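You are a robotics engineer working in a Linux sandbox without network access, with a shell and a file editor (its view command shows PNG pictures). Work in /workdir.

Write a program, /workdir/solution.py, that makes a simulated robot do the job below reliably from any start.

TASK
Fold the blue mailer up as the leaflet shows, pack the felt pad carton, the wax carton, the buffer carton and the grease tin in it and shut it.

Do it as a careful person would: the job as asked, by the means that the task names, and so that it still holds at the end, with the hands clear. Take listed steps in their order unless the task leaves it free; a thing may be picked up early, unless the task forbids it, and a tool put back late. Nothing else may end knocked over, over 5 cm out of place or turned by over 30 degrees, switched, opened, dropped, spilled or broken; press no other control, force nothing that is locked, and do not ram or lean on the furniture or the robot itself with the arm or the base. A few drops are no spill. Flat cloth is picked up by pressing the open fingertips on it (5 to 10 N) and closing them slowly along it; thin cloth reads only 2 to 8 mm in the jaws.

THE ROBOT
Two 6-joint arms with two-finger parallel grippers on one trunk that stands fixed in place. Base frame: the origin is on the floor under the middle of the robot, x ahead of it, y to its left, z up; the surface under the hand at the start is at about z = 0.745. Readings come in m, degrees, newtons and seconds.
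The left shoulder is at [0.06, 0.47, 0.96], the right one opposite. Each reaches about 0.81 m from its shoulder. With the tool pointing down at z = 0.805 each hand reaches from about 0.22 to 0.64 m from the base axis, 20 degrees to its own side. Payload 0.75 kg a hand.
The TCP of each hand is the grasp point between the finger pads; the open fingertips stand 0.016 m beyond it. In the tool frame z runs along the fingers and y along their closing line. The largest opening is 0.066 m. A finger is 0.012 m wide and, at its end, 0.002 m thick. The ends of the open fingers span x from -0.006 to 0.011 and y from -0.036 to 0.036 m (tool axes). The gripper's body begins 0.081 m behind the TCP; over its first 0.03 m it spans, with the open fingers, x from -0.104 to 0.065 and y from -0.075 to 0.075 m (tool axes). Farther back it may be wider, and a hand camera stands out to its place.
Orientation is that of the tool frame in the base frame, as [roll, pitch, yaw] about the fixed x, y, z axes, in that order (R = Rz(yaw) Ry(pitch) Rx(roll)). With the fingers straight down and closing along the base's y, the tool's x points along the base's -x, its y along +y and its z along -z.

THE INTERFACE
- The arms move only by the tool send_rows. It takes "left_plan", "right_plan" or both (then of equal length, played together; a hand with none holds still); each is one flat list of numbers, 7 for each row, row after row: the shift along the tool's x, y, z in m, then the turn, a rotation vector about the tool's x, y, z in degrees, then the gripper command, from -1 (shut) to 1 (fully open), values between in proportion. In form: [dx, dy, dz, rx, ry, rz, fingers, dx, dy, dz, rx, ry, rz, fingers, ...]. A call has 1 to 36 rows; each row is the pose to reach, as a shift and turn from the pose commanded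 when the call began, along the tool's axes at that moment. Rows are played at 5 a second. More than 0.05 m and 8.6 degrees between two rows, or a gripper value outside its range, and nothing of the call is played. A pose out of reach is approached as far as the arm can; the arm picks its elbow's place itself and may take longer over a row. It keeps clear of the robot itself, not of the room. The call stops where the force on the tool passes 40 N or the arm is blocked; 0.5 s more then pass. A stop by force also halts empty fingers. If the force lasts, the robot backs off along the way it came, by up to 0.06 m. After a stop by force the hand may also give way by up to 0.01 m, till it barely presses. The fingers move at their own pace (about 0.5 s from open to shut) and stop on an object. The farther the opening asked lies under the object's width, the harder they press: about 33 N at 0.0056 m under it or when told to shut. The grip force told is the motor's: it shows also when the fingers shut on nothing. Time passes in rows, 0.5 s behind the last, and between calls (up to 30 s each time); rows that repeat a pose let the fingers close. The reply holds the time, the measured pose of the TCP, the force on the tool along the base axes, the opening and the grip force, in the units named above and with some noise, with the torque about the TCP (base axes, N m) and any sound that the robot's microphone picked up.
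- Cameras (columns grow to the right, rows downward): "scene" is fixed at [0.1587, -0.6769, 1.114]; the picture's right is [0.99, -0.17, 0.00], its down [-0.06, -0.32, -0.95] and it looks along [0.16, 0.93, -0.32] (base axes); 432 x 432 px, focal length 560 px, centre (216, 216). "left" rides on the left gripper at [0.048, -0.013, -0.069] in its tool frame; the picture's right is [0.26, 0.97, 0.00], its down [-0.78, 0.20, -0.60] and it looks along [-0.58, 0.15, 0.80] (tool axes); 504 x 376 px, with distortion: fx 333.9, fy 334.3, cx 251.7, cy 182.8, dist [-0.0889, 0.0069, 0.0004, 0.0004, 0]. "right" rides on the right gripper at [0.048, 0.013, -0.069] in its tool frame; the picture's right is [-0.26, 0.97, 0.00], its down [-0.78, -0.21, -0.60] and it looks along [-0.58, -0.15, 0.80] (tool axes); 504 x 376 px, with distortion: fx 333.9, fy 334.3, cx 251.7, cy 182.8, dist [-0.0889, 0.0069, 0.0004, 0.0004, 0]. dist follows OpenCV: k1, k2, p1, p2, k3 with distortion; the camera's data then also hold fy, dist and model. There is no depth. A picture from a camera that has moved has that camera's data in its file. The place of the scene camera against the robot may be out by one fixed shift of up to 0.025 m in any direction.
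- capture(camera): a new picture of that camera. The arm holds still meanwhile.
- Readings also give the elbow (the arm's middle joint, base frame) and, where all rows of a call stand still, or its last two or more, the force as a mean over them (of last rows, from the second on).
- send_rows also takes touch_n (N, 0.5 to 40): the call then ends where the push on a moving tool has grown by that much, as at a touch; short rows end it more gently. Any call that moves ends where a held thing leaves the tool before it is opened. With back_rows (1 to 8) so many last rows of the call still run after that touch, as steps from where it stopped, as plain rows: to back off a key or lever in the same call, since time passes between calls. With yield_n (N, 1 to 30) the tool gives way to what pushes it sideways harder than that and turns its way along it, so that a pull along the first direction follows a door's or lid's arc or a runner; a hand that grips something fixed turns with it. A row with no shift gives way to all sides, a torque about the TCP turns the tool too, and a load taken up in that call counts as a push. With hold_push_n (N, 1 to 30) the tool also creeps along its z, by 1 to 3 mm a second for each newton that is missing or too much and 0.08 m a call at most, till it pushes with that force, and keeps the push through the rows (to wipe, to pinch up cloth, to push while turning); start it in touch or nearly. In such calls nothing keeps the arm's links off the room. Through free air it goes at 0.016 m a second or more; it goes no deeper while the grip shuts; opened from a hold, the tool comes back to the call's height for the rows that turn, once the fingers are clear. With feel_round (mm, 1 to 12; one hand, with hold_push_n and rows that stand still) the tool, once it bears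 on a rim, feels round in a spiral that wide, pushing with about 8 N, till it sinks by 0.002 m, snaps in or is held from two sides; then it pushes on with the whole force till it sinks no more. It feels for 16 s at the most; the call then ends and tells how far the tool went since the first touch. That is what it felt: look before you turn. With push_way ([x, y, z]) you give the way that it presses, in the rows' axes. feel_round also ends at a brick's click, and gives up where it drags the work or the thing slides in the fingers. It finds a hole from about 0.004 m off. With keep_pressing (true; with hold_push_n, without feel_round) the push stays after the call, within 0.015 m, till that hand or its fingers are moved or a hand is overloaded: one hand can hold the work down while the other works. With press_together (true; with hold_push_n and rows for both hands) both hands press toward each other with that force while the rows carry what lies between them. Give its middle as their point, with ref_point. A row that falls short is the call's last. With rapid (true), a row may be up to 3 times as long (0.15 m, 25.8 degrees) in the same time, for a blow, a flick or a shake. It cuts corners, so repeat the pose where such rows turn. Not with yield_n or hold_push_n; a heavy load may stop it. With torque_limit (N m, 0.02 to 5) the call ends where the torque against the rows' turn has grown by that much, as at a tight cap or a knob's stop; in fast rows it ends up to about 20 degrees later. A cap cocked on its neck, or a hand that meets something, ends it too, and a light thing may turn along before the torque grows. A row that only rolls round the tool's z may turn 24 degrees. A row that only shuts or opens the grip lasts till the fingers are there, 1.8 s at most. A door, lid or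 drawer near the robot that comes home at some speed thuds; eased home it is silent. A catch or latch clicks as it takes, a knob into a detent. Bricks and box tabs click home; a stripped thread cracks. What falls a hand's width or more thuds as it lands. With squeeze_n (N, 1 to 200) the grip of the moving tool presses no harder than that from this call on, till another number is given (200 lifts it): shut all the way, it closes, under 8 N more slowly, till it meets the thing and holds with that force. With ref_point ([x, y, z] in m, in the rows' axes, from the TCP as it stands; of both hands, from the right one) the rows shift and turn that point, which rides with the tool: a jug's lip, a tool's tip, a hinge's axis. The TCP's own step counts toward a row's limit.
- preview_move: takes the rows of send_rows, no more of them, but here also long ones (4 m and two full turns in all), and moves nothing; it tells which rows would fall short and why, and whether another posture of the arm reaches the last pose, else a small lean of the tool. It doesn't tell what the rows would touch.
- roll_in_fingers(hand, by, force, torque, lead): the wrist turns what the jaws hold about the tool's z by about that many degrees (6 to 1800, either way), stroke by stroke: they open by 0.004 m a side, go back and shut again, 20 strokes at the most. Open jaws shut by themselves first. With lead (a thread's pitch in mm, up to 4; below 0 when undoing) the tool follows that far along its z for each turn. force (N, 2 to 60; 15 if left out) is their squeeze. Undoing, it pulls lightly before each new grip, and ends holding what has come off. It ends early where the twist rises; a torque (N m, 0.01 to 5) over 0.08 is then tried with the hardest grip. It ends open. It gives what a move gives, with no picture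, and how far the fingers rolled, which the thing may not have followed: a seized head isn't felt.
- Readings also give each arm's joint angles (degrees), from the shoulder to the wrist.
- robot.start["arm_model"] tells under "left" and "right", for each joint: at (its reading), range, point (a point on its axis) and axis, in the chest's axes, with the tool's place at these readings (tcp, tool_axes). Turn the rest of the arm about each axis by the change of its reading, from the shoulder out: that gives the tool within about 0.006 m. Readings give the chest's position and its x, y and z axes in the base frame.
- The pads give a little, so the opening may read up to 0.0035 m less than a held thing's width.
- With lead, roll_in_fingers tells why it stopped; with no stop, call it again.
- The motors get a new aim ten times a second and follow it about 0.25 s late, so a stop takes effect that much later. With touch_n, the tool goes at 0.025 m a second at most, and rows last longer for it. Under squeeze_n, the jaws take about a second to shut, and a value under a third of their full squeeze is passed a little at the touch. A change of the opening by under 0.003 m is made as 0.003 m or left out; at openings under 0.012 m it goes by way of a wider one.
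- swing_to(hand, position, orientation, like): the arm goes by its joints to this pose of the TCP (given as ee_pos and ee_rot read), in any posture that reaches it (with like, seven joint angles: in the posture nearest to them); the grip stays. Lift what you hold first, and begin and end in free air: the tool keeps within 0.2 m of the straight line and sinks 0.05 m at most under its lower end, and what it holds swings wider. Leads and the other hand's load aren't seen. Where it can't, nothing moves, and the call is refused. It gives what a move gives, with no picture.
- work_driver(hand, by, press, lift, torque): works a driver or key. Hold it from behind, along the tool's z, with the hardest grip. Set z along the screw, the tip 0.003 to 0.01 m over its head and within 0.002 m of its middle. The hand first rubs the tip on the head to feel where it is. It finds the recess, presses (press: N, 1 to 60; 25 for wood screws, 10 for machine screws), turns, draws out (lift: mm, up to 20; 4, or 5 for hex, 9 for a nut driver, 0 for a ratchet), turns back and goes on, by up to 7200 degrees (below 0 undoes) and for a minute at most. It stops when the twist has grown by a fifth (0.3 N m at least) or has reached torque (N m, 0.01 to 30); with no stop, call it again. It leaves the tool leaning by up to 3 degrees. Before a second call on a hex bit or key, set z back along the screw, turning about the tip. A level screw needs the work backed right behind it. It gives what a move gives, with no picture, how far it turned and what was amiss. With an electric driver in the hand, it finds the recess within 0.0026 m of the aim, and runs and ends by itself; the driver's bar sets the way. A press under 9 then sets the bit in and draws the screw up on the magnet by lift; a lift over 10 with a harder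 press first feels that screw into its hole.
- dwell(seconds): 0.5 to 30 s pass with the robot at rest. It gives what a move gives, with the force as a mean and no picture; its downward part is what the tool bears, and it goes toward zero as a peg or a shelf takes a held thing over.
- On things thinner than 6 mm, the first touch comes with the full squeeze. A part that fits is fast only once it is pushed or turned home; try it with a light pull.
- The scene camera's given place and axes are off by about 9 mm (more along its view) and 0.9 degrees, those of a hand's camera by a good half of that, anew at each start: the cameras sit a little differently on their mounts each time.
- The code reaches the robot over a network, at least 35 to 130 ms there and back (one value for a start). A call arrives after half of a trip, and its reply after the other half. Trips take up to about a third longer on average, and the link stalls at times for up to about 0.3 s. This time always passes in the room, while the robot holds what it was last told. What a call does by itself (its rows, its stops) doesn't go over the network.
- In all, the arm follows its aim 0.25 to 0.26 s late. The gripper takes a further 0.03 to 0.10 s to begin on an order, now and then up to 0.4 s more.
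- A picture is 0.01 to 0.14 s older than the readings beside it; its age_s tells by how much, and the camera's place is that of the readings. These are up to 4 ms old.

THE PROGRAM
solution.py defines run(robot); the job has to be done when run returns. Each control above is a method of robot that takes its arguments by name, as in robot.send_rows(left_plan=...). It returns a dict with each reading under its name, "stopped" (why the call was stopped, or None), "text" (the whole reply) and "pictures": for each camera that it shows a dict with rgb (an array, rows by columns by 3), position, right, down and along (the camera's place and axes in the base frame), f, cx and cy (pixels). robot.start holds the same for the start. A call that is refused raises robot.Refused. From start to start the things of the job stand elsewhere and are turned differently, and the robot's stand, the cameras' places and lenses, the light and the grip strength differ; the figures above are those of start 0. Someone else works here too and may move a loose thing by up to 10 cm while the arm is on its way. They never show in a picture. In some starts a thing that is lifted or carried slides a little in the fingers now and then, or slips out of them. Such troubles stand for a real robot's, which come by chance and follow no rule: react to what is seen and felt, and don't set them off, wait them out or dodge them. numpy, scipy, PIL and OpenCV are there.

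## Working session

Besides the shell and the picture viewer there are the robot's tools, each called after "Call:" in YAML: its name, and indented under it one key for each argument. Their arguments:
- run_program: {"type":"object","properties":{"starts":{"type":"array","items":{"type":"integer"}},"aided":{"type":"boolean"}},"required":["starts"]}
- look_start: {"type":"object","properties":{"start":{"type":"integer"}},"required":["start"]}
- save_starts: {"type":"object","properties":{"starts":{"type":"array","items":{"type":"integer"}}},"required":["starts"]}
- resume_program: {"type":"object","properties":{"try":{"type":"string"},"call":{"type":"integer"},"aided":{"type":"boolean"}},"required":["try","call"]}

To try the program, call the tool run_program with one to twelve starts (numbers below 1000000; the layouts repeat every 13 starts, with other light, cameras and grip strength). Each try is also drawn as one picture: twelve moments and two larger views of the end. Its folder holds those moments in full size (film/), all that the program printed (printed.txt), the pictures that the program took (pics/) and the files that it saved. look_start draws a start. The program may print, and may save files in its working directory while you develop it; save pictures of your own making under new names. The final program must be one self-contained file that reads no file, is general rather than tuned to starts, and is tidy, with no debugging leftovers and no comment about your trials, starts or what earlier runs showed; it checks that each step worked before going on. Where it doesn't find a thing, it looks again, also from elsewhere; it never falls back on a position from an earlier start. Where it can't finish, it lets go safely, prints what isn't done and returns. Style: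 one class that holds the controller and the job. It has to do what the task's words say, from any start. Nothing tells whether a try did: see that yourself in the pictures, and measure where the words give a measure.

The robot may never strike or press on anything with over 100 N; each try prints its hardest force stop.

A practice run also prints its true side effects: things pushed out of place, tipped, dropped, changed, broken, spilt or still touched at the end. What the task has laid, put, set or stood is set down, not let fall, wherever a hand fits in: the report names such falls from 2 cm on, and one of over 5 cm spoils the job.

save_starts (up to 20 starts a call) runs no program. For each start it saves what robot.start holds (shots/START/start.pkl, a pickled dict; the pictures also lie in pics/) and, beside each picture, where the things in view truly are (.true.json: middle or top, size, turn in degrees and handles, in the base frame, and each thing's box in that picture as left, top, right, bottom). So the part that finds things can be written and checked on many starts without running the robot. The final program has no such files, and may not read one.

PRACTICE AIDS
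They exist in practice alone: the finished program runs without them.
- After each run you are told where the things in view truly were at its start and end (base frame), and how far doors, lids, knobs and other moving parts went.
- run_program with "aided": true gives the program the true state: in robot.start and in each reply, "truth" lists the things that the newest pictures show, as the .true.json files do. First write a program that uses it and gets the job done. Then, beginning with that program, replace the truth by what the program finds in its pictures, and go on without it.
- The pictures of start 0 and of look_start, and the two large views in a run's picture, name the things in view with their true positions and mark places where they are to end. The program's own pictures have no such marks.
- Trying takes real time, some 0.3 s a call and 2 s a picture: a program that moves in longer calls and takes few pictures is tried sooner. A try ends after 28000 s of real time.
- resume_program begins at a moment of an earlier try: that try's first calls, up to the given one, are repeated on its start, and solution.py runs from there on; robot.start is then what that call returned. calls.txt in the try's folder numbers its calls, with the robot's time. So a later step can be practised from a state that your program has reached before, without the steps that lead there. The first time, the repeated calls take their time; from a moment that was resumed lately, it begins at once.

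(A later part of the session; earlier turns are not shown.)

```bash
cd /workdir; cat s/40_plan.py s/45_vision.py
```

```text
    # ---- planning ----

    def stage(self, point, turns, opening=0.0, finger=0, push=None, force=(0, 0, 0), touch=(), angles=None, back=0,
              facing=0.35, place=None):
        """One stop on a hand's way: the tool poses to choose from that put a fingertip at a point.

        All is in the mailer's frame, or in that of another place. finger is 0 for the middle, or a direction for the finger lying that way.
        With push, the tip's face that looks that way comes to the point. back draws the hand back along its fingers.
        """
        turns = np.reshape(turns, (-1, 3, 3))
        tips, cost = turns @ [2, 0, 16 + back], 0
        if np.any(finger):
            tips = tips + turns[..., 1] * np.sign(turns[..., 1] @ finger)[:, None] * (opening / 2 + 1)
        if push is not None:
            depth = np.abs(push @ turns[..., :2]) @ [6, 1 if np.any(finger) else opening / 2 + 2]
            tips = tips + depth[:, None] * push
            cost = (np.maximum(facing - turns[..., 2] @ push, 0) / 0.07) ** 2
        heading = self.about(2, (self.place if place is None else place)[2])
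        return dict(position=self.to_base(point - tips, place), axes=heading @ turns, opening=opening,
                    force=heading @ force, touch=touch, angles=angles, cost=cost)

    def choose(self, hand, stages, onward=False, rigid=False):
        """The cheapest run of tool poses through the stages: clear of things, off the joints' ends, smooth."""
        before, total, trail = self.joints[hand][None], np.zeros(1), []
        for stage in stages:
            joints = np.vstack([self.joints_for(hand, stage["position"], stage["axes"], wrist) for wrist in (1, -1)])
            margin = np.minimum(joints - JOINT_RANGE[0], JOINT_RANGE[1] - joints).min(1)
            margin = np.minimum(margin, np.abs(joints[:, 4]) - 6)
            kept = np.flatnonzero(margin > 3)
            if not len(kept):
                raise RuntimeError(f"the {hand} arm cannot reach there")
            joints, margin, kept = joints[kept], margin[kept], kept % len(stage["axes"])
            fingers = body = touched = np.full(len(joints), 99.0)
            if stage["touch"] is not None:
                fingers, body, touched = self.room(hand, joints, stage["opening"],
                                                   self.surroundings(hand, stage["angles"], stage["touch"]))
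            cost = sum((np.maximum(wanted - gap, 0) / scale) ** 2 for gap, wanted, scale in (
                (fingers, 8, 3), (body, 20, 5), (touched, 0, 2), (margin, 15, 5), (-np.abs(joints[:, 3]), -110, 30)))
            cost = cost + np.broadcast_to(stage["cost"], len(stage["axes"]))[kept]
            steps = ((joints[:, None] - before[None]) ** 2).sum(-1) + 1e4 * (joints[:, None, 4] * before[:, 4] < 0)
            steps = total + (steps / 200 + (steps / 1200) ** 3 if trail or onward else np.sqrt(steps) / 100)
            if rigid and trail:
                steps = steps + 1e6 * (kept[:, None] != trail[-1][0])
            total, before = cost + steps.min(1), joints
            trail.append((kept, joints, steps.argmin(1), np.minimum(fingers + 5, body)))
        index, way, gaps = total.argmin(), [], []
        for stage, (kept, joints, parents, gap) in zip(stages[::-1], trail[::-1]):
            way.insert(0, (stage["position"][kept[index]], stage["axes"][kept[index]], stage["opening"], stage["force"],
                           joints[index]))
            gaps.insert(0, gap[index])
            index = parents[index]
        self.note(hand, way, gaps, total.min())
        return way

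    def travel(self, hand, target, rest=1):
        """Takes the hand through free air to a pose, round whatever stands in the way."""
        opening, ends = target[2], np.array([self.joints[hand], target[4]])
        clouds = self.surroundings(hand)

        def gap(joints):
            fingers, body, _ = self.room(hand, joints, max(opening, self.opening[hand]), clouds)
            tips, tools = self.pose_of(hand, joints)
            height = tips[:, 2] + 16 * tools[:, 2, 2] - opening / 2 * np.abs(tools[:, 2, 1]) - TABLE
            return np.minimum(np.minimum(fingers, body), height)

        def line(a, b):
            return np.linspace(a, b, int(np.abs((b - a) * [2, 2, 1.5, 1, 1, 0.7]).max() / 4) + 2)

        shares = self.random.uniform(-0.1, 1.1, (300, 1))
        nodes = ends[0] + shares * (ends[1] - ends[0]) + self.random.normal(size=(300, 6)) * [15, 15, 15, 20, 20, 30]
        tips, tools = self.pose_of(hand, ends)
        backed = [self.joints_for(hand, tips - out * tools[..., 2] + [0, 0, up], tools, ends)
                  for out, up in ((40, 0), (0, 40), (60, 60), (120, 0), (0, 140))]
        nodes = np.vstack([*backed, nodes - [0, 15, 0, 0, 0, 0]])
        nodes = nodes[((nodes > JOINT_RANGE[0] + 5) & (nodes < JOINT_RANGE[1] - 5)).all(1) & (np.abs(nodes[:, 4]) > 15)]
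        nodes = np.vstack([ends, nodes[gap(nodes) > 25]])
        lengths = np.linalg.norm((nodes[:, None] - nodes[None]) * [2, 2, 1.5, 1, 1, 0.7], axis=-1) + 5
        lengths += 60 * (nodes[:, None, 4] * nodes[:, 4] < 0)
        allowed, checked = np.minimum(np.r_[gap(ends) - 2, np.full(len(nodes) - 2, 20)], 20), set()
        while True:
            parents = dijkstra(lengths, False, 1, return_predecessors=True)[1]
            route = [0]
            while route[-1] != 1:
                route.append(parents[route[-1]])
            legs = [leg for leg in zip(route, route[1:]) if leg not in checked]
            if not legs or len(checked) > 400:
                break
            for a, b in legs:
                joints = line(nodes[a], nodes[b])
                steps = np.arange(len(joints))
                short = np.minimum(np.minimum(allowed[a] + steps, allowed[b] + steps[::-1]), 20) - gap(joints)
                lengths[a, b] = lengths[b, a] = lengths[a, b] + 100 * max(short.max(), 0)
                checked.add((a, b))
        rows = []
        for a, b in zip(route, route[1:]):
            for joints in line(nodes[a], nodes[b])[:0:-2][::-1]:
                if abs(joints[4]) > 8 or nodes[a, 4] * nodes[b, 4] > 0:
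                    if joints[4] * (rows[-1][0] if rows else self.joints[hand])[4] < 0:
                        self.play(hand, rows, 0)
                        self.swing(hand, joints)
                        rows = []
                    rows.append((joints, opening, np.zeros(3)))
        self.play(hand, rows, rest)

    def leaning(self, toward, spread=90, tilts=(0, 61)):
        """The tool turns whose fingers lean within a range of tilts and near a heading."""
        fingers = self.turns[:, :, 2]
        tilt = np.degrees(np.arccos(np.clip(-fingers[:, 2], -1, 1)))
        aside = (np.degrees(np.arctan2(fingers[:, 1], fingers[:, 0])) - toward + 180) % 360 - 180
        return self.turns[(tilt >= tilts[0] - 0.1) & (tilt <= tilts[1] + 0.1) & ((np.abs(aside) <= spread) | (tilt < 1))]

    def forking(self, toward, tilts, sways=(0,), twists=(0,)):
        """The tool turns whose closing line runs toward a heading, tilted along it and swayed about it."""
        return np.array([self.about(2, toward + twist) @ self.about(1, -tilt) @ self.about(0, sway) @ self.lean(0, 0, roll)
                         for twist in twists for tilt in tilts for sway in sways for roll in (90, -90)])

    def note(self, *what):
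        pass

    # ---- seeing ----

    def view(self, camera, data=None):
        """A picture with its lens, and its camera's given pose: in the tool's frame for a camera on a hand."""
        data = data or self.robot.capture(camera=camera)["pictures"][camera]
        position, axes = np.array(data["position"]) * 1000, np.c_[data["right"], data["down"], data["along"]]
        if camera in HANDS:
            origin, frame = self.read_pose(camera)
            position, axes = (position - origin) @ frame, frame.T @ axes
        rgb = cv2.GaussianBlur(data["rgb"].astype("f"), (0, 0), 1.0)
        if camera not in self.balance:
            self.find_balance(camera, rgb)
        return dict(camera=camera, pose=(position, axes), joints=self.read_joints(camera) if camera in HANDS else None,
                    rgb=rgb * self.balance.get(camera, np.float32(1)), dist=np.array(data.get("dist", [0.0] * 5)),
                    lens=np.array([[data["f"], 0, data["cx"]], [0, data.get("fy", data["f"]), data["cy"]], [0, 0, 1]]))

    @staticmethod
    def grow(mask, by):
        """A mask widened by so many pixels, or narrowed where that is below 0."""
        disc = cv2.getStructuringElement(cv2.MORPH_ELLIPSE, (2 * abs(by) + 1,) * 2)
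        return (cv2.dilate if by > 0 else cv2.erode)(mask.astype(np.uint8), disc) > 0

    @staticmethod
    def largest(mask, share=1.0):
        """The patches of a mask that have at least a share of the largest one's area."""
        _, labels, stats, _ = cv2.connectedComponentsWithStats(mask.astype(np.uint8))
        areas = np.r_[0, stats[1:, cv2.CC_STAT_AREA]]
        return mask & (areas >= share * areas.max())[labels]

    def find_balance(self, camera, rgb):
        """Finds a camera's white balance from the table round the blank, if the picture shows enough of it."""
        bright, coolness = rgb.max(2) > 70, np.log((rgb[..., 2] + 4) / (rgb[..., 0] + 4))
        wood = np.percentile(coolness[bright], 15)
        blank = self.largest(bright & (coolness > wood + 0.95))
        table = self.grow(blank, 20) & ~self.grow(blank, 5) & bright & (coolness < wood + 0.3)
        if blank.sum() > 2500 and table.sum() > 800:
            colour = np.median(rgb[table], 0)
            self.balance[camera] = (TABLE_TINT * colour[1] / colour).astype("f")

    def camera_pose(self, view):
        position, axes = view["pose"]
        error = self.mount[view["camera"]]
        position, axes = position + error[:3], axes @ Rotation.from_rotvec(error[3:], degrees=True).as_matrix()
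        if view["joints"] is None:
            return position, axes
        origin, frame = self.pose_of(view["camera"], view["joints"])
        return origin + frame @ position, frame @ axes

    def rays(self, view, mask, most=None):
        """The directions, in the camera's frame, of the pixels of a mask, or of a sample of them."""
        pixels = np.argwhere(mask)[:, ::-1].astype(float)
        pixels = np.vstack([self.random.permutation(pixels)[:most] if most else pixels, [0, 0]])
        rays = np.c_[cv2.undistortPoints(pixels[:, None], view["lens"], view["dist"])[:, 0], np.ones(len(pixels))][:-1]
        return rays / np.linalg.norm(rays, axis=1)[:, None]

    def land(self, view, rays, height):
        """Where rays meet the level plane at a height over the table."""
        position, axes = self.camera_pose(view)
        rays = rays @ axes.T
        return position[:2] + rays[:, :2] * ((TABLE + height - position[2]) / np.minimum(rays[:, 2], -1e-3))[:, None]

    def sort_pixels(self, view):
        """Masks of the blue card, of bare wood, and of the pixels near anything else, such as the robot."""
        red, _, blue = np.moveaxis(view["rgb"], 2, 0)
        card, wood = blue - 1.5 * red > 10, (red - 1.2 * blue > 6) & (red > 65)
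        return card, wood, self.grow(self.grow(~card & ~wood, -3), 7)

    def sample_mailer(self, view, flat=False):
        """Adds to a picture the rays by which it judges a model: on edges, on the card, and beside the card."""
        card, wood, foreign = self.sort_pixels(view)
        card = self.largest(card, 0.25)
        red, _, blue = np.moveaxis(view["rgb"], 2, 0)
        layers = np.dstack([(blue - red) / 2 + 128, 0 * red if flat else 70 * np.log(blue / 8 + 1)])
        edges = cv2.Canny(layers.clip(0, 255).astype(np.uint8), 20, 40, L2gradient=True) > 0
        edges &= self.grow(card, 3) & ~foreign & (self.grow(self.grow(wood, -5), 9) | (not flat))
        edges[:3] = edges[-3:] = edges[:, :3] = edges[:, -3:] = False
        beside = self.grow(self.grow(wood, -4) & self.grow(card, 45), 2)
        view["rays"] = [self.rays(view, mask, most) for mask, most in ((edges, 600), (self.grow(card, -2), 300), (beside, 300))]
        return view

    def mailer_faces(self, view, flat=False):
        """The corners, in the base frame, of that face of each panel which is turned to a camera."""
        if flat:
            return [self.to_base(np.c_[outline, [CARD] * len(outline)]) for outline in [*self.outlines.values(), *STRIPS]]
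        eye, faces = self.to_mailer(self.camera_pose(view)[0]), []
        for name, (turn, shift) in self.fold(self.angles).items():
            height = CARD * ((eye - shift) @ turn[:, 2] > CARD / 2)
            faces.append(self.outlines[name] @ turn[:, :2].T + height * turn[:, 2] + shift)
        return np.split(self.to_base(np.vstack(faces)), np.cumsum([len(face) for face in faces])[:-1])

    def misfit(self, view, faces, solid=False):
        """By how many pixels each of a picture's rays is at odds with convex faces; if solid, with their outline."""
        position, axes = self.camera_pose(view)
        corners = (np.vstack(faces) - position) @ axes
        counts = np.array([len(face) for face in faces])
        first = np.cumsum(counts) - counts
        following = np.arange(len(corners)) + 1
        following[first + counts - 1] = first
        normals = np.cross(corners[first + 1] - corners[first], corners[first + 2] - corners[first])
        heights = (normals * corners[first]).sum(1)
        sides = np.cross(corners[following], corners) * np.repeat(np.sign(heights), counts)[:, None]
        sides *= view["lens"][0, 0] / np.linalg.norm(sides, axis=1)[:, None]
        edge, inside, outside = (np.maximum.reduceat(sides @ rays.T, first) for rays in view["rays"])
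        if solid:
            edge = edge.min(0)
        else:
            depth = np.abs(heights[:, None] / (normals @ view["rays"][0].T + 1e-9))
            cover = np.where(edge < -1.5, depth, np.inf).min(0)
            edge = np.where(depth < cover + 8, edge, 99)
            edge = np.take_along_axis(edge, np.abs(edge).argmin(0)[None], 0)[0]
        return np.r_[edge, np.maximum(inside.min(0), 0), np.maximum(-outside.min(0), 0)]

    def mailer_misfit(self, views, flat=False):
        return np.concatenate([self.misfit(view, self.mailer_faces(view, flat), flat) for view in views])

    @staticmethod
    def fit(knobs, residuals, scales):
        """Robust least squares over knobs (holder, key, expected value, spread), with ever stricter tolerances."""
        expected, spread = np.array([knob[2:] for knob in knobs], float).T
        for scale in scales:
            base, slopes = residuals(), []
            for holder, key, _, _ in knobs:
                holder[key] += 0.01
                slopes.append(np.clip((residuals() - base) / 0.01, -30, 30))
                holder[key] -= 0.01
            slopes = np.array(slopes)
            weighted = slopes / (1 + (base / scale) ** 2) ** 2 / (4 + scale ** 2)
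            away = np.array([holder[key] for holder, key, _, _ in knobs]) - expected
            steps = np.linalg.solve(weighted @ slopes.T + np.diag(spread ** -2), -weighted @ base - away / spread ** 2)
            for (holder, key, _, _), step in zip(knobs, steps):
                holder[key] += step

    @staticmethod
    def discord(residuals, cap=5):
        """The share of rays that do not agree with a model."""
        return np.minimum(np.abs(residuals) / cap, 1).mean() if len(residuals) else 1.0

    def camera_knobs(self, camera):
        if camera == "scene":
            return [(self.mount[camera], k, 0, 15 if k < 3 else 1) for k in range(6)]
        return ([(self.mount[camera], k, 0, 4 if k < 3 else 0.4) for k in range(6)]
                + [(self.offset[camera], k, 0, spread) for k, spread in enumerate((2, 2, 2, 4, 3, 4))])

    def place_knobs(self, place, spread=50):
        return [(place, k, place[k], spread) for k in range(3)]

    def find_blank(self, views):
        """Searches pictures for the flat blank, at any heading; tells whether it is there."""
        best, middle = (1.0, self.place), np.vstack(list(self.panel_points.values())).mean(0)
        for view in views:
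            spots = self.land(view, self.rays(view, self.largest(self.sort_pixels(view)[0]), 500), CARD)
            for heading in range(-180, 180, 30) if len(spots) else ():
                self.place = np.r_[np.median(spots, 0) - (self.about(2, heading) @ middle)[:2], heading]
                self.fit(self.place_knobs(self.place, 200), lambda: self.mailer_misfit([view], True), (60, 40, 30, 20, 12, 8))
                best = min(best, (self.discord(self.mailer_misfit(views, True), 25), self.place), key=lambda pair: pair[0])
        self.place = best[1]
        return best[0] < 0.5

    def observe(self, views, hinges=()):
        """Fits the mailer's place and angles to pictures, where the hinges named may be anywhere; tells if all agrees."""
        place, angles, outcomes = self.place, self.angles, []

        def residuals():
            return self.mailer_misfit(views)

        def trial(name, angle):
            self.angles[name] = angle
            return self.discord(residuals(), 10) + abs(angle - angles[name]) / 20000

        areas = [{**view, "rays": [view["rays"][0][:0], *view["rays"][1:]]} for view in views]
        for turn in (None, 0, -30, 30):
            self.place, self.angles = place + [0, 0, turn or 0], dict(angles)
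            if turn is not None:
                self.fit(self.place_knobs(self.place, 100), lambda: self.mailer_misfit(areas), (80, 80, 60, 60, 40, 40, 25, 15, 8, 5))
            for name in hinges:
                self.angles[name] = min([angles[name], *np.arange(-12.0, 121, 6)], key=lambda angle: trial(name, angle))
            knobs = [(self.angles, name, angle, 5 if name in hinges else 0.2 + min(abs(angle), 20) / 10)
                     for name, angle in self.angles.items() if name != "base"]
            self.fit(self.place_knobs(self.place) + knobs, residuals, (12, 8, 5, 3, 2, 1.5, 1.5))
            outcomes.append((self.discord(residuals()), self.place, self.angles))
            if outcomes[-1][0] < 0.16:
                break
        discord, self.place, self.angles = min(outcomes, key=lambda outcome: outcome[0])
        return discord < 0.3

    def lookouts(self, hand, point, distances, toward=0, spread=180, slants=(0, 45)):
        """A stage whose poses show a point (x, y) on the table clear of the fingers, seen toward a heading."""
        eye, lens = self.eye[hand]
        sight = lens @ [0, -0.2, 1] / np.hypot(0.2, 1)
        looks = self.turns @ sight
        slant = np.degrees(np.arccos(np.clip(-looks[:, 2], -1, 1)))
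        aside = (np.degrees(np.arctan2(looks[:, 1], looks[:, 0])) - toward + 180) % 360 - 180
        turns = self.turns[(slant >= slants[0]) & (slant <= slants[1]) & (np.abs(aside) <= spread) & (self.turns[:, 2, 2] < -0.45)]
        points = np.vstack([turns @ ([2, 0, 16] - eye - distance * sight) for distance in distances])
        return self.stage(points, np.tile(turns, (len(distances), 1, 1)), OPEN, place=(*point, 0))

    def look_from(self, hand, stage):
        """Takes a hand to one of a stage's poses, and a picture from there once the arm is at rest."""
        self.travel(hand, self.choose(hand, [stage])[0])
        self.play(hand, [(self.joints[hand], OPEN, np.zeros(3))], 1)
        return self.view(hand)

    def calibrate(self, count):
        """Finds how the joints' readings and the cameras are off, from pictures of the flat blank; tells if all agree."""
        views = [self.sample_mailer(self.view("scene"), True)]
        for hand in HANDS:
            stage = self.lookouts(hand, self.to_base([20, -40 * (hand == "right"), 0])[:2], (220, 280, 350, 430), slants=(0, 55))
            joints = self.joints_for(hand, stage["position"], stage["axes"], 1)
            kept = np.flatnonzero(((joints > JOINT_RANGE[0] + 15) & (joints < JOINT_RANGE[1] - 15)).all(1)
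                                  & (joints[:, 4] > 20) & (np.abs(joints[:, 3]) < 100))
            kept = self.random.permutation(kept)[:600]
            kept = kept[np.minimum(*self.room(hand, joints[kept], OPEN, self.surroundings(hand))[:2]) > 60]
            chosen = [self.joints[hand]]
            for _ in range(count):
                apart = np.linalg.norm((joints[kept, None] - chosen) * [2, 2, 2, 1, 1, 0.7], axis=-1).min(1)
                chosen.append(joints[kept[apart.argmax()]])
            for _ in range(count):
                nearest = 1 + np.argmin([np.abs(each - self.joints[hand]).max() for each in chosen[1:]])
                self.travel(hand, (None, None, OPEN, None, chosen.pop(nearest)), 3)
                views.append(self.sample_mailer(self.view(hand), True))
                own = [view for view in views if view["camera"] == hand]
                self.fit(self.camera_knobs(hand), lambda: self.mailer_misfit(own, True), (40, 25, 15, 8, 4))
            self.park(hand, 400)
        views.append(self.sample_mailer(self.view("scene"), True))
        knobs = self.place_knobs(self.place) + [knob for camera in self.mount for knob in self.camera_knobs(camera)]
        self.fit(knobs, lambda: self.mailer_misfit(views, True), (30, 15, 8, 4, 2, 1.5, 1, 1, 1))
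        return max(self.discord(self.mailer_misfit([view], True)) for view in views) < 0.25

    def park(self, hand, distance=340):
        """Takes a hand to its own side, out of the other's way, where its camera overlooks the mailer."""
        stage = self.lookouts(hand, self.to_base([15, 0, 0])[:2], (distance, distance + 40), -90 * SIDE[hand], 50, (30, 52))
        self.travel(hand, self.choose(hand, [stage])[0], 3)

    def survey(self, *hinges):
        """Finds how the mailer stands, with all cameras; looks again from farther off if it is not made out."""
        for distance in (340, 400, 460):
            free = [hand for hand in HANDS if hand != self.holder]
            for hand in free:
                self.park(hand, distance)
            views = [self.sample_mailer(self.view(camera)) for camera in ("scene", *free)]
            if self.observe(views, hinges):
                return
        raise RuntimeError("the mailer is not made out")
```

```bash
cd /workdir; cat s/47_goods.py s/60_steps.py
```

```text
    def find_goods(self, view, name, height):
        """The place of one of the goods in a picture, if it is seen whole, standing at that height; else None."""
        length, width, tint = GOODS[name]
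        red, green, blue = np.moveaxis(np.log((view["rgb"] + 6) / TABLE_TINT), 2, 0)
        hue = (red - green + 1j * (blue - green)) * np.exp(-1j * np.radians(tint))
        mask = (hue.real > 0.35) & (np.abs(np.angle(hue, True)) < 20) & (view["rgb"].max(2) > 35)
        count, labels = cv2.connectedComponents(self.grow(mask, 4).astype(np.uint8))
        for label in range(1, count):
            blob = mask & (labels == label)
            if blob.sum() > 150:
                spots = self.land(view, self.rays(view, blob), height + GOODS_HEIGHT * (1 if length == width else 0.5))
                middle, size, heading = cv2.minAreaRect(spots.astype("f"))
                excess = np.sort(size) - [width, length]
                if excess.min() > -8 and excess.max() < 14:
                    return np.array([*middle, heading + 90 * (size[0] < size[1])])
        return None

    def box_corners(self, place, length, width, height):
        return self.to_base([(u * length / 2, v * width / 2, height) for u, v in ((1, 1), (-1, 1), (-1, -1), (1, -1))], place)

    def find_board(self, view, middle):
        """Searches a top view round a point for the board, a rectangle darker than the table; None if it is not there."""
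        position, axes = self.camera_pose(view)
        grid = np.stack(np.meshgrid(*middle[:, None] + np.arange(-250, 251, 2), [TABLE + BOARD[2]]), -1).reshape(-1, 3)
        pixels = cv2.projectPoints((grid - position) @ axes, np.zeros(3), np.zeros(3), view["lens"], view["dist"])[0]
        red, green, blue = np.moveaxis(view["rgb"], 2, 0)
        shade = np.where(self.grow((red > 1.15 * blue + 3) & (red > 45), -2), np.log(green + 6), np.nan)
        top = cv2.remap(shade, pixels.reshape(251, 251, 2).astype("f"), None, cv2.INTER_LINEAR, borderValue=np.nan)
        length, width, best = BOARD[0] // 2, BOARD[1] // 2, (0.35, None)
        for heading in range(0, 180, 2):
            turn = cv2.getRotationMatrix2D((125, 125), heading, 1)
            rises = np.gradient(cv2.warpAffine(top, turn, top.shape, borderValue=np.nan))
            sides, ends = (cv2.blur(np.nan_to_num(np.clip(rise / 0.06, -1, 1)), size)
                           for rise, size in zip(rises, ((length, 2), (2, width))))
            score = (np.roll(sides, -width // 2, 0) - np.roll(sides, width // 2, 0)
                     + np.roll(ends, -length // 2, 1) - np.roll(ends, length // 2, 1))[70:181, 70:181] / 4
            _, most, _, cell = cv2.minMaxLoc(score)
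            if most > best[0]:
                best = (most, np.r_[middle + 2 * (np.array(cell) - 55) @ turn[:, :2], heading])
        return best[1]

    def mark(self, name, place, length, width, height):
        """Notes where a thing stands, and its top as an obstacle."""
        self.things[name] = place
        self.obstacles[name] = self.to_base([(u, v, height) for u in np.linspace(-length / 2, length / 2, length // 12 + 2)
                                             for v in np.linspace(-width / 2, width / 2, width // 12 + 2)], place)

    def footing(self, place):
        """The height at which a thing stands: on the board, or beside it."""
        corners = self.box_corners(self.things["board"], *BOARD)[:, :2].astype("f")
        return BOARD[2] * (cv2.pointPolygonTest(corners, tuple(place[:2]), False) > 0)

    def survey_goods(self, names):
        """Finds the board and these goods, looking round for them if they are not where they were."""
        known = [self.things["board"][:2]] if "board" in self.things else []
        missing = {"board", *names}
        for spot in known + [(450, -200), (560, -280), (500, -80), (350, -120), (380, -320), (620, -150)]:
            for _ in range(2):
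                view = self.look_from("right", self.lookouts("right", spot, (330, 380), slants=(0, 25)))
                found = [place[:2] for name in GOODS if (place := self.find_goods(view, name, BOARD[2])) is not None]
                board = self.find_board(view, np.mean(found or [spot], 0))
                if board is not None and "board" in missing and np.linalg.norm(board[:2] - spot) < 50:
                    self.mark("board", board, *BOARD)
                    missing.remove("board")
                if "board" not in missing or (board is None and not found):
                    break
                spot = np.mean(found, 0) if board is None else board[:2]
            for name in sorted(missing) if "board" not in missing else ():
                place = self.find_goods(view, name, BOARD[2])
                place = place if place is None else self.find_goods(view, name, self.footing(place))
                if place is not None:
                    self.mark(name, place, *GOODS[name][:2], self.footing(place) + GOODS_HEIGHT)
                    missing.remove(name)
            if not missing:
                return
        raise RuntimeError(f"not found: {', '.join(sorted(missing))}")

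    # ---- the job ----

    def seek_blank(self):
        """Finds the flat blank in the scene picture and the left hand's, looking round for it if need be."""
        for spot in (None, (380, 220), (380, 380), (400, 60)):
            if spot:
                self.look_from("left", self.lookouts("left", spot, (380, 430)))
            if self.find_blank([self.sample_mailer(self.view(camera), True) for camera in ("left", "scene")]):
                return
        raise RuntimeError("the blank is not found")

    def take_bearings(self, count):
        for _ in range(3):
            if self.calibrate(count):
                return
            self.seek_blank()
        raise RuntimeError("the cameras do not agree on the blank")

    def shift_board(self, goal):
        """Drags the board, with what is on it, to a place."""
        spots = [(u, v, 0) for u in range(-60, 61, 20) for v in (-58, 58)]
        for _ in range(4):
            place = self.things["board"]
            turn = (goal[2] - place[2] + 90) % 180 - 90
            if np.linalg.norm(goal[:2] - place[:2]) < 18 and abs(turn) < 15:
                return
            self.slide("right", place, np.r_[goal[:2], place[2] + turn], spots, BOARD[2], 10, ["board"])
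            self.things["board"] = goal
            self.survey_goods([name for name in GOODS if name in self.things])
        raise RuntimeError("the board does not come to its place")

    def shift_mailer(self, goal, spots, height=CARD, touch=()):
        """Drags the mailer near to a place, with the left fingertips pressed on it."""
        for _ in range(3):
            if np.linalg.norm(goal[:2] - self.place[:2]) < 20 and abs(goal[2] - self.place[2]) < 6:
                break
            self.slide("left", self.place, np.array(goal, float), spots, height, 10, touch)
            self.place = np.array(goal, float)
            self.survey()

    def lay_out(self):
        """Gets to know the table, and puts the blank where both arms reach it, clear of the board and the leaflet."""
        self.seek_blank()
        self.take_bearings(4)
        x, y, _ = self.place
        back = self.to_base(self.panel_points["flap"])[:, 0].max() + 25
        self.obstacles["leaflet"] = np.array([(back + 0.4 * z, y + aside, TABLE + z)
                                              for aside in range(-260, 261, 20) for z in range(0, 261, 20)])
        self.survey_goods(GOODS)
        self.home = self.things["board"]
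        edge = self.box_corners(self.home, *BOARD)[:, 1].max()
        self.shift_board(self.home - [0, max(min(edge + 70, self.home[1] + 215), 0), 0])
        self.survey()
        self.shift_mailer(np.array([np.clip(x + 15, x - 55, 380), 205, 10]), [(u, 0, toward) for u in (0, 30) for toward in (0, 45, 90, 135)])
        self.take_bearings(9)
```

```bash
cd /workdir; cat s/50_job.py
```

```text
    # ---- holding and folding ----

    def hold(self, hand, spots, turns, press=18, opening=OPEN / 2, angles=None):
        """Pins the blank to the table with one hand, at whichever of the spots suits it best."""
        points = np.repeat([[u, v, CARD] for u, v in spots], len(turns), 0)
        turns = np.tile(turns, (len(spots), 1, 1))
        way = self.choose(hand, [self.stage(points + [0, 0, up], turns, opening, [0, 0, -1.0], back=back, angles=angles)
                                 for up, back in ((30, 50), (8, 0), (0, 0))])
        self.travel(hand, way[0])
        self.follow(hand, way[1:2], pace=20, rest=1)
        self.follow(hand, [(*way[2][:3], np.array([0, 0, -press]))], pace=5, rest=2)
        self.holder = hand

    def clamp(self, hand, press=16):
        """Grips the front wall from above and presses it down, which holds the mailer and keeps that wall upright."""
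        turns = self.forking(0, [0], range(-50, 51, 10))
        turns = turns[SIDE[hand] * turns[:, 1, 2] < -0.3]
        points = np.repeat([[-63, SIDE[hand] * v, 48] for v in (30, 40)], len(turns), 0)
        turns = np.tile(turns, (2, 1, 1))
        way = self.choose(hand, [self.stage(points, turns, 44, back=back, touch=["front wall"]) for back in (60, 0)])
        self.travel(hand, way[0])
        self.follow(hand, way[1:], rest=1)
        self.grip(hand, 0, 3)
        self.nudge(hand, force=(0, 0, -press), rest=2)
        self.angles["front wall"] = 90

    def drag(self, hand, place):
        """Slides the mailer, which the hand holds, to another place."""
        position, axes = self.pose_of(hand, self.joints[hand])
        point, press, targets = self.to_mailer(position), self.force[hand], []
        for share in np.linspace(0, 1, 6)[1:]:
            between = self.place + share * (np.array(place) - self.place)
            targets.append((self.to_base(point, between), self.about(2, between[2] - self.place[2]) @ axes,
                            self.opening[hand], np.zeros(3)))
        self.nudge(hand, force=(0, 0, 0), rest=0)
        self.follow(hand, targets, pace=15, rest=2)
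        self.place = np.array(place, float)
        self.nudge(hand, force=press, rest=2)

    def release(self, hand, back=60, up=40):
        """Lifts a hand off and draws it back along its fingers."""
        position, axes = self.pose_of(hand, self.joints[hand])
        self.holder = None if hand == self.holder else self.holder
        self.follow(hand, [(position + [0, 0, 8], axes, self.opening[hand], np.zeros(3)),
                           (position + [0, 0, up] - back * axes[:, 2], axes, self.opening[hand], np.zeros(3))], 25, 0)

    def slide(self, hand, place, goal, spots, height, press, touch=()):
        """Presses both open fingertips on a flat thing, at one of the spots, and drags it from its place to a goal."""
        turns = [(turn, spot) for spot in spots for turn in self.forking(spot[2], [0], range(-40, 41, 10))]
        points, turns = np.array([[*spot[:2], height] for _, spot in turns]), np.array([turn for turn, _ in turns])
        shift = np.r_[goal[:2] - place[:2], 0]
        pull = 0.4 * press * shift / max(np.linalg.norm(shift), 30)
        stops = [(0, 45, 0), (0, 8, 0), (0, 0, press)] + [(share, 0, press) for share in (0.1, 0.4, 0.7, 1)] + [(1, 2, 0), (1, 45, 0)]
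        stages = []
        for share, up, force in stops:
            between = place + share * (goal - place)
            force = (pull * (share > 0) - [0, 0, press]) @ self.about(2, between[2]) * force / press
            stages.append(self.stage(points + [0, 0, up], turns, OPEN, 0, np.array([0, 0, -1.0]), force,
                                     None if share else touch, place=between))
        way = self.choose(hand, stages, rigid=True)
        self.travel(hand, way[0])
        self.follow(hand, way[1:2], pace=20)
        self.follow(hand, way[2:3], pace=5, rest=2)
        self.follow(hand, way[3:-2], pace=8, rest=2)
        self.follow(hand, way[-2:], pace=8)

    def touch_table(self, hand, way, finger):
        """Comes down onto the table along a way, and tells by how much the fingertip stays above where it should."""
        self.travel(hand, way[0])
        self.follow(hand, way[1:2])
        self.settle(hand)
        self.follow(hand, way[2:3], pace=4, rest=2)
        axes = way[2][1]
        return self.fingertip(hand, np.sign(axes[:, 1] @ self.about(2, self.place[2]) @ finger))[2]

    def pry_ear(self, hand, end, push):
        """Presses a fingertip against the edge of a flat ear and lifts it by friction, so that a finger fits under."""
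        sign, u = SIDE[hand], 90 if end == "back" else -90
        outward, turns = np.array([0, sign, 0.0]), self.forking(-90 * sign, [7], range(-20, 21, 10))

        def stages(floor):
            stops = [(162.5, 40, 0, 0), (162.5, 6, 0, 0), (162.5, -2, 0, -2), (157, floor, push, -1)]
            stops += [(100 + 57 * np.cos(angle), floor + 57 * np.sin(angle), push, 2) for angle in np.radians(range(5, 36, 5))]
            return [self.stage(np.array([u, sign * v, z]), turns, OPEN, outward, force=[0, 0, up] - inward * outward)
                    for v, z, inward, up in stops + [(168, 42, 0, 0), (168, 70, 0, 0)]]

        floor = self.touch_table(hand, self.choose(hand, stages(0), rigid=True), outward)
        way = self.choose(hand, stages(floor), onward=True, rigid=True)
        self.follow(hand, way[3:4], pace=3, rest=2)
        self.show(hand, 'floor %.1f' % floor)
        self.follow(hand, way[4:-2], rest=0)
        self.show(hand, 'pried')
        self.follow(hand, way[-2:], rest=0)

    def lift_wall(self, hand, end, far):
        """Slides one finger under a raised ear and on under its wall, and carries the wall up past square."""
        sign, ahead, name = SIDE[hand], 1 if end == "back" else -1, f"{end} wall"
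        touch, down = [name, f"{hand} {end} ear", "lid", f"{hand} wing"], np.array([0, 0, -1.0])
        low, slanted = self.forking(-90 * sign, [56], twists=(-10, 0, 10)), self.leaning(-90 * sign, 25, (50, 81))

        def stages(floor):
            stops = [self.stage(np.array([ahead * u, sign * v, z]), low, OPEN, down, force=force * down, touch=touch)
                     for u, v, z, force in ((100, 180, 50, 0), (100, 166, 6, 0), (100, 166, -2, 2), (100, 160, floor + 2, 0),
                                            (106, 120, floor + 2, 0), (110, 100, floor + 3, 0), (114, 83, floor + 6, 0))]
            for angle in [*np.linspace(15, far, 8), *np.linspace(far, far / 2 - 12, 4)[1:]]:
                point, push = self.underside(name, ahead * 117, sign * 83, {name: angle})
                across = np.abs(slanted[..., 1] @ push)
                stops.append(self.stage(point, slanted[across > 0.93 * across.max()], OPEN, -push, touch=touch,
                                        force=push * angle / 50 * (len(stops) < 15),
                                        angles={name: max(angle, far / 2 * (len(stops) > 14))}))
            return stops

        floor = self.touch_table(hand, self.choose(hand, stages(0)), down)
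        way = self.choose(hand, stages(floor)[3:], onward=True)
        self.follow(hand, way[:4], pace=8, rest=0)
        self.show(hand, 'under %.1f' % floor)
        self.follow(hand, way[4:], rest=0)
        self.release(hand, 110, 10)
        self.angles[name] = 0.55 * far - 10

    def set_wall(self, hand, end):
        """Pushes a wall far over inward, so that it stays upright. The holder makes way for the lid."""
        sign, ahead, name = SIDE[hand], 1 if end == "back" else -1, f"{end} wall"
        start, turns, stages = self.angles[name], self.leaning(-90 * sign - 40 * sign * ahead, 50, (20, 81)), []
        angles = [start - 12, *np.linspace(start, 120, 6), 130, 140, 150, 157]
        for angle in angles:
            point, push = self.underside(name, ahead * 116, sign * np.interp(angle, [55, 120], [88, 70]), {name: angle})
            force = max(min(angle - start, 0.45 * angle + 7.5), 0) / 8.5
            toward_hinge = np.cross(push, [0, -ahead, 0]) * np.interp(angle, [70, 110, 140, 175], [0.3, 0.9, 0.6, 0.1])
            if not stages:
                stages.append(self.stage(point, turns, push=push, back=70, facing=0))
            stages.append(self.stage(point, turns, push=push, force=force * (push + toward_hinge), touch=[name],
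                                     angles={name: np.clip(angle, start, 150)}, facing=np.interp(angle, [50, 120], [0, 0.3])))
        way = self.choose(hand, stages)
        self.travel(hand, way[0])
        self.follow(hand, way[1:8], pace=8)
        self.show(hand, 'at 120')
        if end == "back":
            self.release(self.other(hand), 150, 10)
        self.follow(hand, way[8:], pace=5, rest=2)
        self.show(hand, 'at 150')
        self.follow(hand, [(*stop[:3], stop[3] * share) for stop, share in zip(way[-2:1:-1], np.linspace(0.6, 0, 9))], rest=0)
        self.release(hand, 90, 10)
        self.angles[name] = 78

    def pin_base(self, hand, end):
        """Holds the base down for work on the front or the back wall."""
        spots = [(u, SIDE[hand] * v) for u in ((-75, -55, -35) if end == "back" else (26, 32)) for v in (55, 70)]
        self.hold(hand, spots, self.leaning(-80 * SIDE[hand], 40, (20, 61)), 20, 0, {f"{end} wall": 120 if end == "back" else 140})

    def fold_ear(self, hand, side, end):
        """Sweeps an ear in, far past square, so that it stays near square when it springs back."""
        name, sign = f"{side} {end} ear", SIDE[side]
        spot = (93.5 if end == "back" else -93.5, sign * 143)
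        start = self.angles[name]
        turns = self.leaning(-90 * sign, 100, (15, 61))
        point, push = self.underside(name, *spot, {name: start - 25})
        stages = [self.stage(point, turns, push=push, back=back, facing=-0.3) for back in (45, 0)]
        for angle in np.linspace(start, 155, 11):
            point, push = self.underside(name, *spot, {name: angle})
            stages.append(self.stage(point, turns, push=push, force=push * max(angle, 0) / 50, touch=[name],
                                     angles={name: angle}, facing=np.interp(angle, [0, 120], [0, 0.35])))
        way = self.choose(hand, stages)
        self.travel(hand, way[0])
        self.follow(hand, way[1:])
        self.follow(hand, [(*stop[:3], np.zeros(3)) for stop in way[::-1]], pace=20, rest=0)
        self.angles[name] = 80

    def push_panel(self, hand, name, spot, start, end, turns, force=0.0, at=None):
        """Pushes a panel with the shut fingers from one angle to another, and comes back the same way."""
        stages = []
        for angle in np.linspace(start, end, int(abs(end - start) / 15) + 2):
            point, push = self.underside(at or name, *spot, {name: angle})
            if not stages:
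                stages.append(self.stage(point, turns, push=push, back=40, facing=0))
            stages.append(self.stage(point, turns, push=push, force=push * force * (angle - start) / (end - start),
                                     touch=[at or name], angles={name: max(angle, self.angles[name])}, facing=0.1))
        way = self.choose(hand, stages)
        self.travel(hand, way[0])
        self.follow(hand, way[1:])
        self.follow(hand, [(*stop[:3], np.zeros(3)) for stop in way[::-1]], pace=20, rest=0)

    def chain(self, side, outer, top=0, inner=0):
        return {f"{side} outer wall": outer, f"{side} wall top": top, f"{side} inner wall": inner}

    def lift_side(self, side):
        """The holding hand raises the mailer to let a finger under one side, which is then bent up as a whole."""
        hand, sign, name = side, SIDE[side], f"{side} inner wall"
        inward, turns = np.array([0, -sign, 0.0]), self.forking(-90 * sign, [30, 37], range(-30, 31, 10))
        stages = [self.stage([-30, sign * v, 14], turns, OPEN, -inward) for v in (262, 226)]
        for lift, reach in ((12, 224), (22, 222), (34, 220), (46, 218), (58, 216), (70, 215), (82, 215)):
            angles = self.chain(side, lift)
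            point, push = self.underside(name, -30, sign * reach, angles)
            stages.append(self.stage(point - push * max(48 - lift, 0) / 4, turns, OPEN, -inward, None, 2 * push,
                                     list(angles), angles))
        way = self.choose(hand, stages)
        self.travel(hand, way[0])
        holder = self.other(hand)
        far = 105 if self.angles[f"{holder} outer wall"] > 80 else 238
        by = sign * np.degrees(34 / (far + 238))
        self.nudge(holder, force=(0, 0, 0), rest=0)
        self.rock(holder, by, 0, (0, -sign * far, 0))
        self.follow(hand, way[1:3])
        self.rock(holder, -by, 0, (0, -sign * far, 0))
        self.nudge(holder, force=(0, 0, -16))
        self.follow(hand, way[3:])
        self.follow(hand, [(*way[-3][:3], np.zeros(3))], pace=20, rest=0)
        self.nudge(hand, -70 * inward, pace=20, rest=0)
        self.angles.update(self.chain(side, 40))

    def crease_side(self, side):
        """Pushes a side over close to its wall top, and draws it down outward so that this crease is set hard."""
        hand, sign, name = side, SIDE[side], f"{side} inner wall"
        inward, toward = np.array([0, -sign, 0.0]), -90 * sign
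        touch = [*self.chain(side, 0), f"{side} front ear", f"{side} back ear"]
        turns = self.forking(toward, [30, 37, 45], range(-30, 31, 10), range(-20, 21, 10))
        stages = []
        for outer, top, reach, opening, force in (
                (14, 0, 255, 0, (0, 0)), (18, 0, 228, 0, (0, 0)), (30, 0, 224, 0, (0, 1)), (44, 0, 220, 0, (1, 1)),
                (58, 0, 210, 10, (1, 0)), (70, 0, 198, 24, (2, 0)), (80, 0, 191, 36, (2, 0)), (90, 0, 190, 36, (4, 0)),
                (91, 15, 190, 36, (10, -3)), (91, 35, 190, 36, (10, -7)), (91, 58, 190, 36, (6, -10)),
                (78, 76, 190, 36, (1, -12)), (62, 94, 190, 36, (2, -12)), (48, 108, 190, 36, (3, -12)),
                (34, 120, 190, 36, (3, -12)), (40, 70, 190, 36, (0, 0)), (30, 40, 200, 36, (0, 0))):
            angles = self.chain(side, outer, top)
            point, push = self.underside(name, -20, sign * reach, angles)
            stages.append(self.stage(point, turns if len(stages) < 5 else self.forking(toward, [37, 45], range(-30, 31, 10)),
                                     opening, inward, push if len(stages) > 3 else None, force[0] * inward + [0, 0, force[1]],
                                     touch, angles if len(stages) > 3 else self.chain(side, 60), facing=-1))
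        way = self.choose(hand, stages)
        self.travel(hand, way[0])
        self.follow(hand, way[1:8])
        self.nudge(self.other(hand), force=-6 * inward + [0, 0, -20], rest=0)
        self.follow(hand, way[8:11], pace=4)
        self.nudge(self.other(hand), force=-2 * inward + [0, 0, -14], rest=0)
        self.follow(hand, way[11:15], pace=5)
        self.follow(hand, way[15:])
        self.angles.update(self.chain(side, 42, 58))

    def roll_side(self, side):
        """One finger stands the outer wall up while the other rolls the inner wall down; both end pinching them."""
        hand, sign = side, SIDE[side]
        inward, toward, sways = np.array([0, -sign, 0.0]), -90 * sign, range(-30, 31, 10)
        touch = [*self.chain(side, 0), f"{side} front ear", f"{side} back ear"]
        stages = []
        for v, height, tilt, opening, outer, top, inner, push in (
                (215, 26, 55, 66, 42, 58, 0, 0), (175, 24, 55, 66, 52, 62, 0, 1), (140, 24, 55, 66, 68, 70, 0, 2),
                (118, 24, 55, 66, 78, 80, 0, 3), (105.5, 24, 52, 66, 90, 78, 0, 6), (105.5, 20, 40, 62, 90, 88, 15, 4),
                (105.5, 16, 30, 58, 90, 88, 25, 3), (105.5, 15, 20, 50, 90, 88, 38, 2), (105.5, 15, 10, 40, 90, 88, 50, 1),
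                (105.5, 15, 2, 32, 90, 88, 60, 0), (105.5, 15, -4, 26, 90, 88, 66, 0)):
            stages.append(self.stage(np.array([0, sign * v, height]), self.forking(toward, [tilt], sways), opening, -inward,
                                     None, push * inward - [0, 0, 3 * (inner > 0)], touch if stages else (),
                                     self.chain(side, outer, top, inner)))
        way = self.choose(hand, stages)
        self.travel(hand, way[0])
        self.follow(hand, way[1:], pace=8)
        self.grip(hand, 0, 3)

    def click_side(self, side):
        """Rolls the pinch outward, which lifts the tabs over the base, and back, which sinks them in their slots."""
        self.play(side, [(self.read_joints(side), 0, np.array([0, 0, -4.0]))])
        for by, press in ((6, 4), (6, 4), (-7, 12), (-5, 14), (-4, 18), (4, 4)):
            self.rock(side, -SIDE[side] * by, press)
            self.show(side, 'rock%d' % by)
            if "click" in self.last["text"]:
                return True
        return False

    def rock(self, hand, by, press, pivot=None):
        """Rolls the hand about the mailer's u axis, round a pivot or round its own fingertips."""
        position, axes = self.pose_of(hand, self.joints[hand])
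        heading = self.about(2, self.place[2])
        turn = heading @ self.about(0, by) @ heading.T
        pivot = position + axes @ [2, 0, 16] if pivot is None else self.to_base(pivot)
        self.follow(hand, [(pivot + turn @ (position - pivot), turn @ axes, 0, np.array([0, 0, -press]))], rest=2)

    def clamp_ear(self, hand):
        """Grips a back ear and presses it down, which holds the mailer and keeps the back wall upright."""
        name, sign = f"{hand} back ear", SIDE[hand]
        turns = self.forking(-90 * sign, [0, 10, 20], range(-50, 51, 10), [-10, 0, 10])
        start, end = (self.underside(name, 100, sign * 146, angles)[0] for angles in ({}, {"back wall": 91}))
        way = self.choose(hand, [self.stage(start, turns, 36, back=back, touch=[name, f"{hand} front ear"]) for back in (50, 0)])
        self.travel(hand, way[0])
        self.follow(hand, way[1:])
        self.grip(hand, 0, 3)
        self.nudge(hand, end - start, force=(-3, 0, -16), pace=4, rest=2)

    def beside(self, hand, twists=(0,)):
        """The tool turns that come at the standing lid from a hand's own side, closing across it."""
        return self.forking(0, [0], [-SIDE[hand] * sway for sway in range(50, 91, 10)], twists)

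    def clamp_side(self, hand, press=16):
        """Grips a locked side wall and presses it down, clear of where the flap and the wings are to come."""
        turns = self.forking(-90 * SIDE[hand], [0], range(-50, 51, 10))
        turns = turns[turns[:, 0, 2] > 0.3]
        way = self.choose(hand, [self.stage(np.array([-22, SIDE[hand] * 100.4, 46]), turns, 40, back=back,
                                            touch=self.chain(hand, 0), angles={"flap": 70}) for back in (60, 0)])
        self.travel(hand, way[0])
        self.follow(hand, way[1:])
        self.grip(hand, 0, 3)
        self.nudge(hand, force=(0, 0, -press), rest=2)

    def bend(self, hand, name, spot, slants, end, lean=0, force=0):
        """Creases a panel of the lid: it lies between the fingers, whose tips pinch its hinge, and turns with them."""
        fingers = self.about(2, np.array(slants)) @ -np.array([*PANELS[name][2], 0])
        flat = np.array([np.c_[np.cross([0, 0, up], along), [0, 0, up], along] for along in fingers for up in (1, -1)])
        start, lid, stages = self.angles[name], self.angles["lid"], []
        for share, opening, back in ((0, OPEN, 85), (0, OPEN, 0), *((share, 0, 0) for share in np.linspace(0, 1, 7)),
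                                     (1, 24, 0), (0.8, 40, 40), (0.7, 40, 85)):
            angles = {name: start + share * (end - start), "lid": lid + share * (lean - lid)}
            turn, shift = self.fold({**self.angles, **angles})[name]
            stages.append(self.stage(turn @ [*spot, CARD / 2] + shift, turn @ flat, opening, back=back, angles=angles,
                                     force=(force * (share > 0) * (opening == 0), 0, 0), touch=[name, "lid"]))
        way = self.choose(hand, stages, rigid=True)
        self.travel(hand, way[0])
        self.follow(hand, way[1:2])
        self.grip(hand, 0, 3)
        self.follow(hand, way[3:9])
        self.grip(hand, 24)
        self.follow(hand, way[10:], pace=20)
        self.angles[name] = 0.55 * end

    def flatten(self, hand, name, spot, turns, force):
        """One finger sweeps a panel of the lid round while the other goes behind the lid; then both pinch it flat."""
        front = np.array([-1.0, 0, 0])
        point, push = self.underside(name, *spot, {name: 10})
        stages = [self.stage(point, turns, 10, front, back=back) for back in (50, 0)]
        for angle, opening, share in ((40, 25, 0), (60, 40, 0.5), (80, 52, 1), (100, 52, 1), (118, 46, 1), (135, 38, 0.5),
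                                      (150, 29, 0), (162, 20, 0)):
            point, push = self.underside(name, *spot, {name: angle})
            stages.append(self.stage(point, turns, opening, front, None, push * force * share, [name, "lid"], {name: angle}))
        way = self.choose(hand, stages)
        self.travel(hand, way[0])
        self.follow(hand, way[1:])
        self.grip(hand, 0, 3)
        self.show(hand, 'flat')
        self.follow(hand, [(*stop[:3], np.zeros(3)) for stop in way[:2:-1]], pace=20, rest=0)
        self.release(hand, 60, 10)
        self.angles[name] = 95

    def fold_flap(self, hand):
        sign = SIDE[hand]
        self.bend(hand, "flap", (245, sign * 25), [sign * slant for slant in (10, 20, 30, 40, 50)], 90, -5, 3)
        self.flatten(hand, "flap", (287, sign * 15), self.forking(0, [0], [-sign * sway for sway in range(0, 61, 10)]), 6)

    def fold_wing(self, hand):
        name, sign = f"{hand} wing", SIDE[hand]
        self.bend(hand, name, (183, sign * 90.5), [-sign * slant for slant in (0, 10, 20, 30)], 70)
        self.flatten(hand, name, (195, sign * 132), self.beside(hand, (-10, 0, 10)), 4)

    def press_ridge(self, hand, press=16):
        """Holds the mailer by the outer edge of a side wall, which leaves the lid free to shut."""
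        turns = self.forking(0, [0], [-SIDE[hand] * sway for sway in (30, 40)])
        point = np.array([0, SIDE[hand] * 104.5, 68.5])
        way = self.choose(hand, [self.stage(point + [0, 0, up], turns, OPEN, back=back, touch=self.chain(hand, 0))
                                 for up, back in ((10, 50), (8, 0), (0, 0))])
        self.travel(hand, way[0])
        self.follow(hand, way[1:2], rest=1)
        self.settle(hand)
        self.follow(hand, [(*way[2][:3], np.array([0, 0, -press]))], pace=5, rest=2)

    def shut_lid(self, hand):
        """The fingers pinch lid and flap toward each other and swing them down; then the lid is pressed home."""
        stages, far, start = [], np.array([1.0, 0, 0]), self.angles["lid"]
        steps = [(start - 8, start - 38, OPEN, 0), (start, start - 38, OPEN, 0), (start, start - 36, 22, 0)]
        steps += [(lid, lid - 34, 22, 1.5) for lid in np.linspace(start, 70, 6)[1:]]
        for lid, tilt, opening, force in steps + [(71, 15, 32, 3), (72, 0, OPEN, 4), (81, 0, OPEN, 6), (90, 0, OPEN, 9)]:
            point, push = self.underside("lid", 215, SIDE[hand] * 10, {"lid": lid})
            turns = self.forking(0, [tilt], [-SIDE[hand] * sway for sway in range(0, 61, 10)])
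            if not stages:
                stages.append(self.stage(point, turns, opening, far, back=60))
            stages.append(self.stage(point, turns, opening, far, None, force * push, ["lid", "flap"],
                                     {"lid": max(lid, start), "flap": 95 if opening > 40 else 110}))
        way = self.choose(hand, stages)
        self.travel(hand, way[0])
        self.follow(hand, way[1:4], pace=8, rest=3)
        self.follow(hand, way[4:], pace=8)
        for press in (14, 20):
            self.nudge(hand, force=(0, 0, -press), rest=2)
            self.show(hand, 'home')
```

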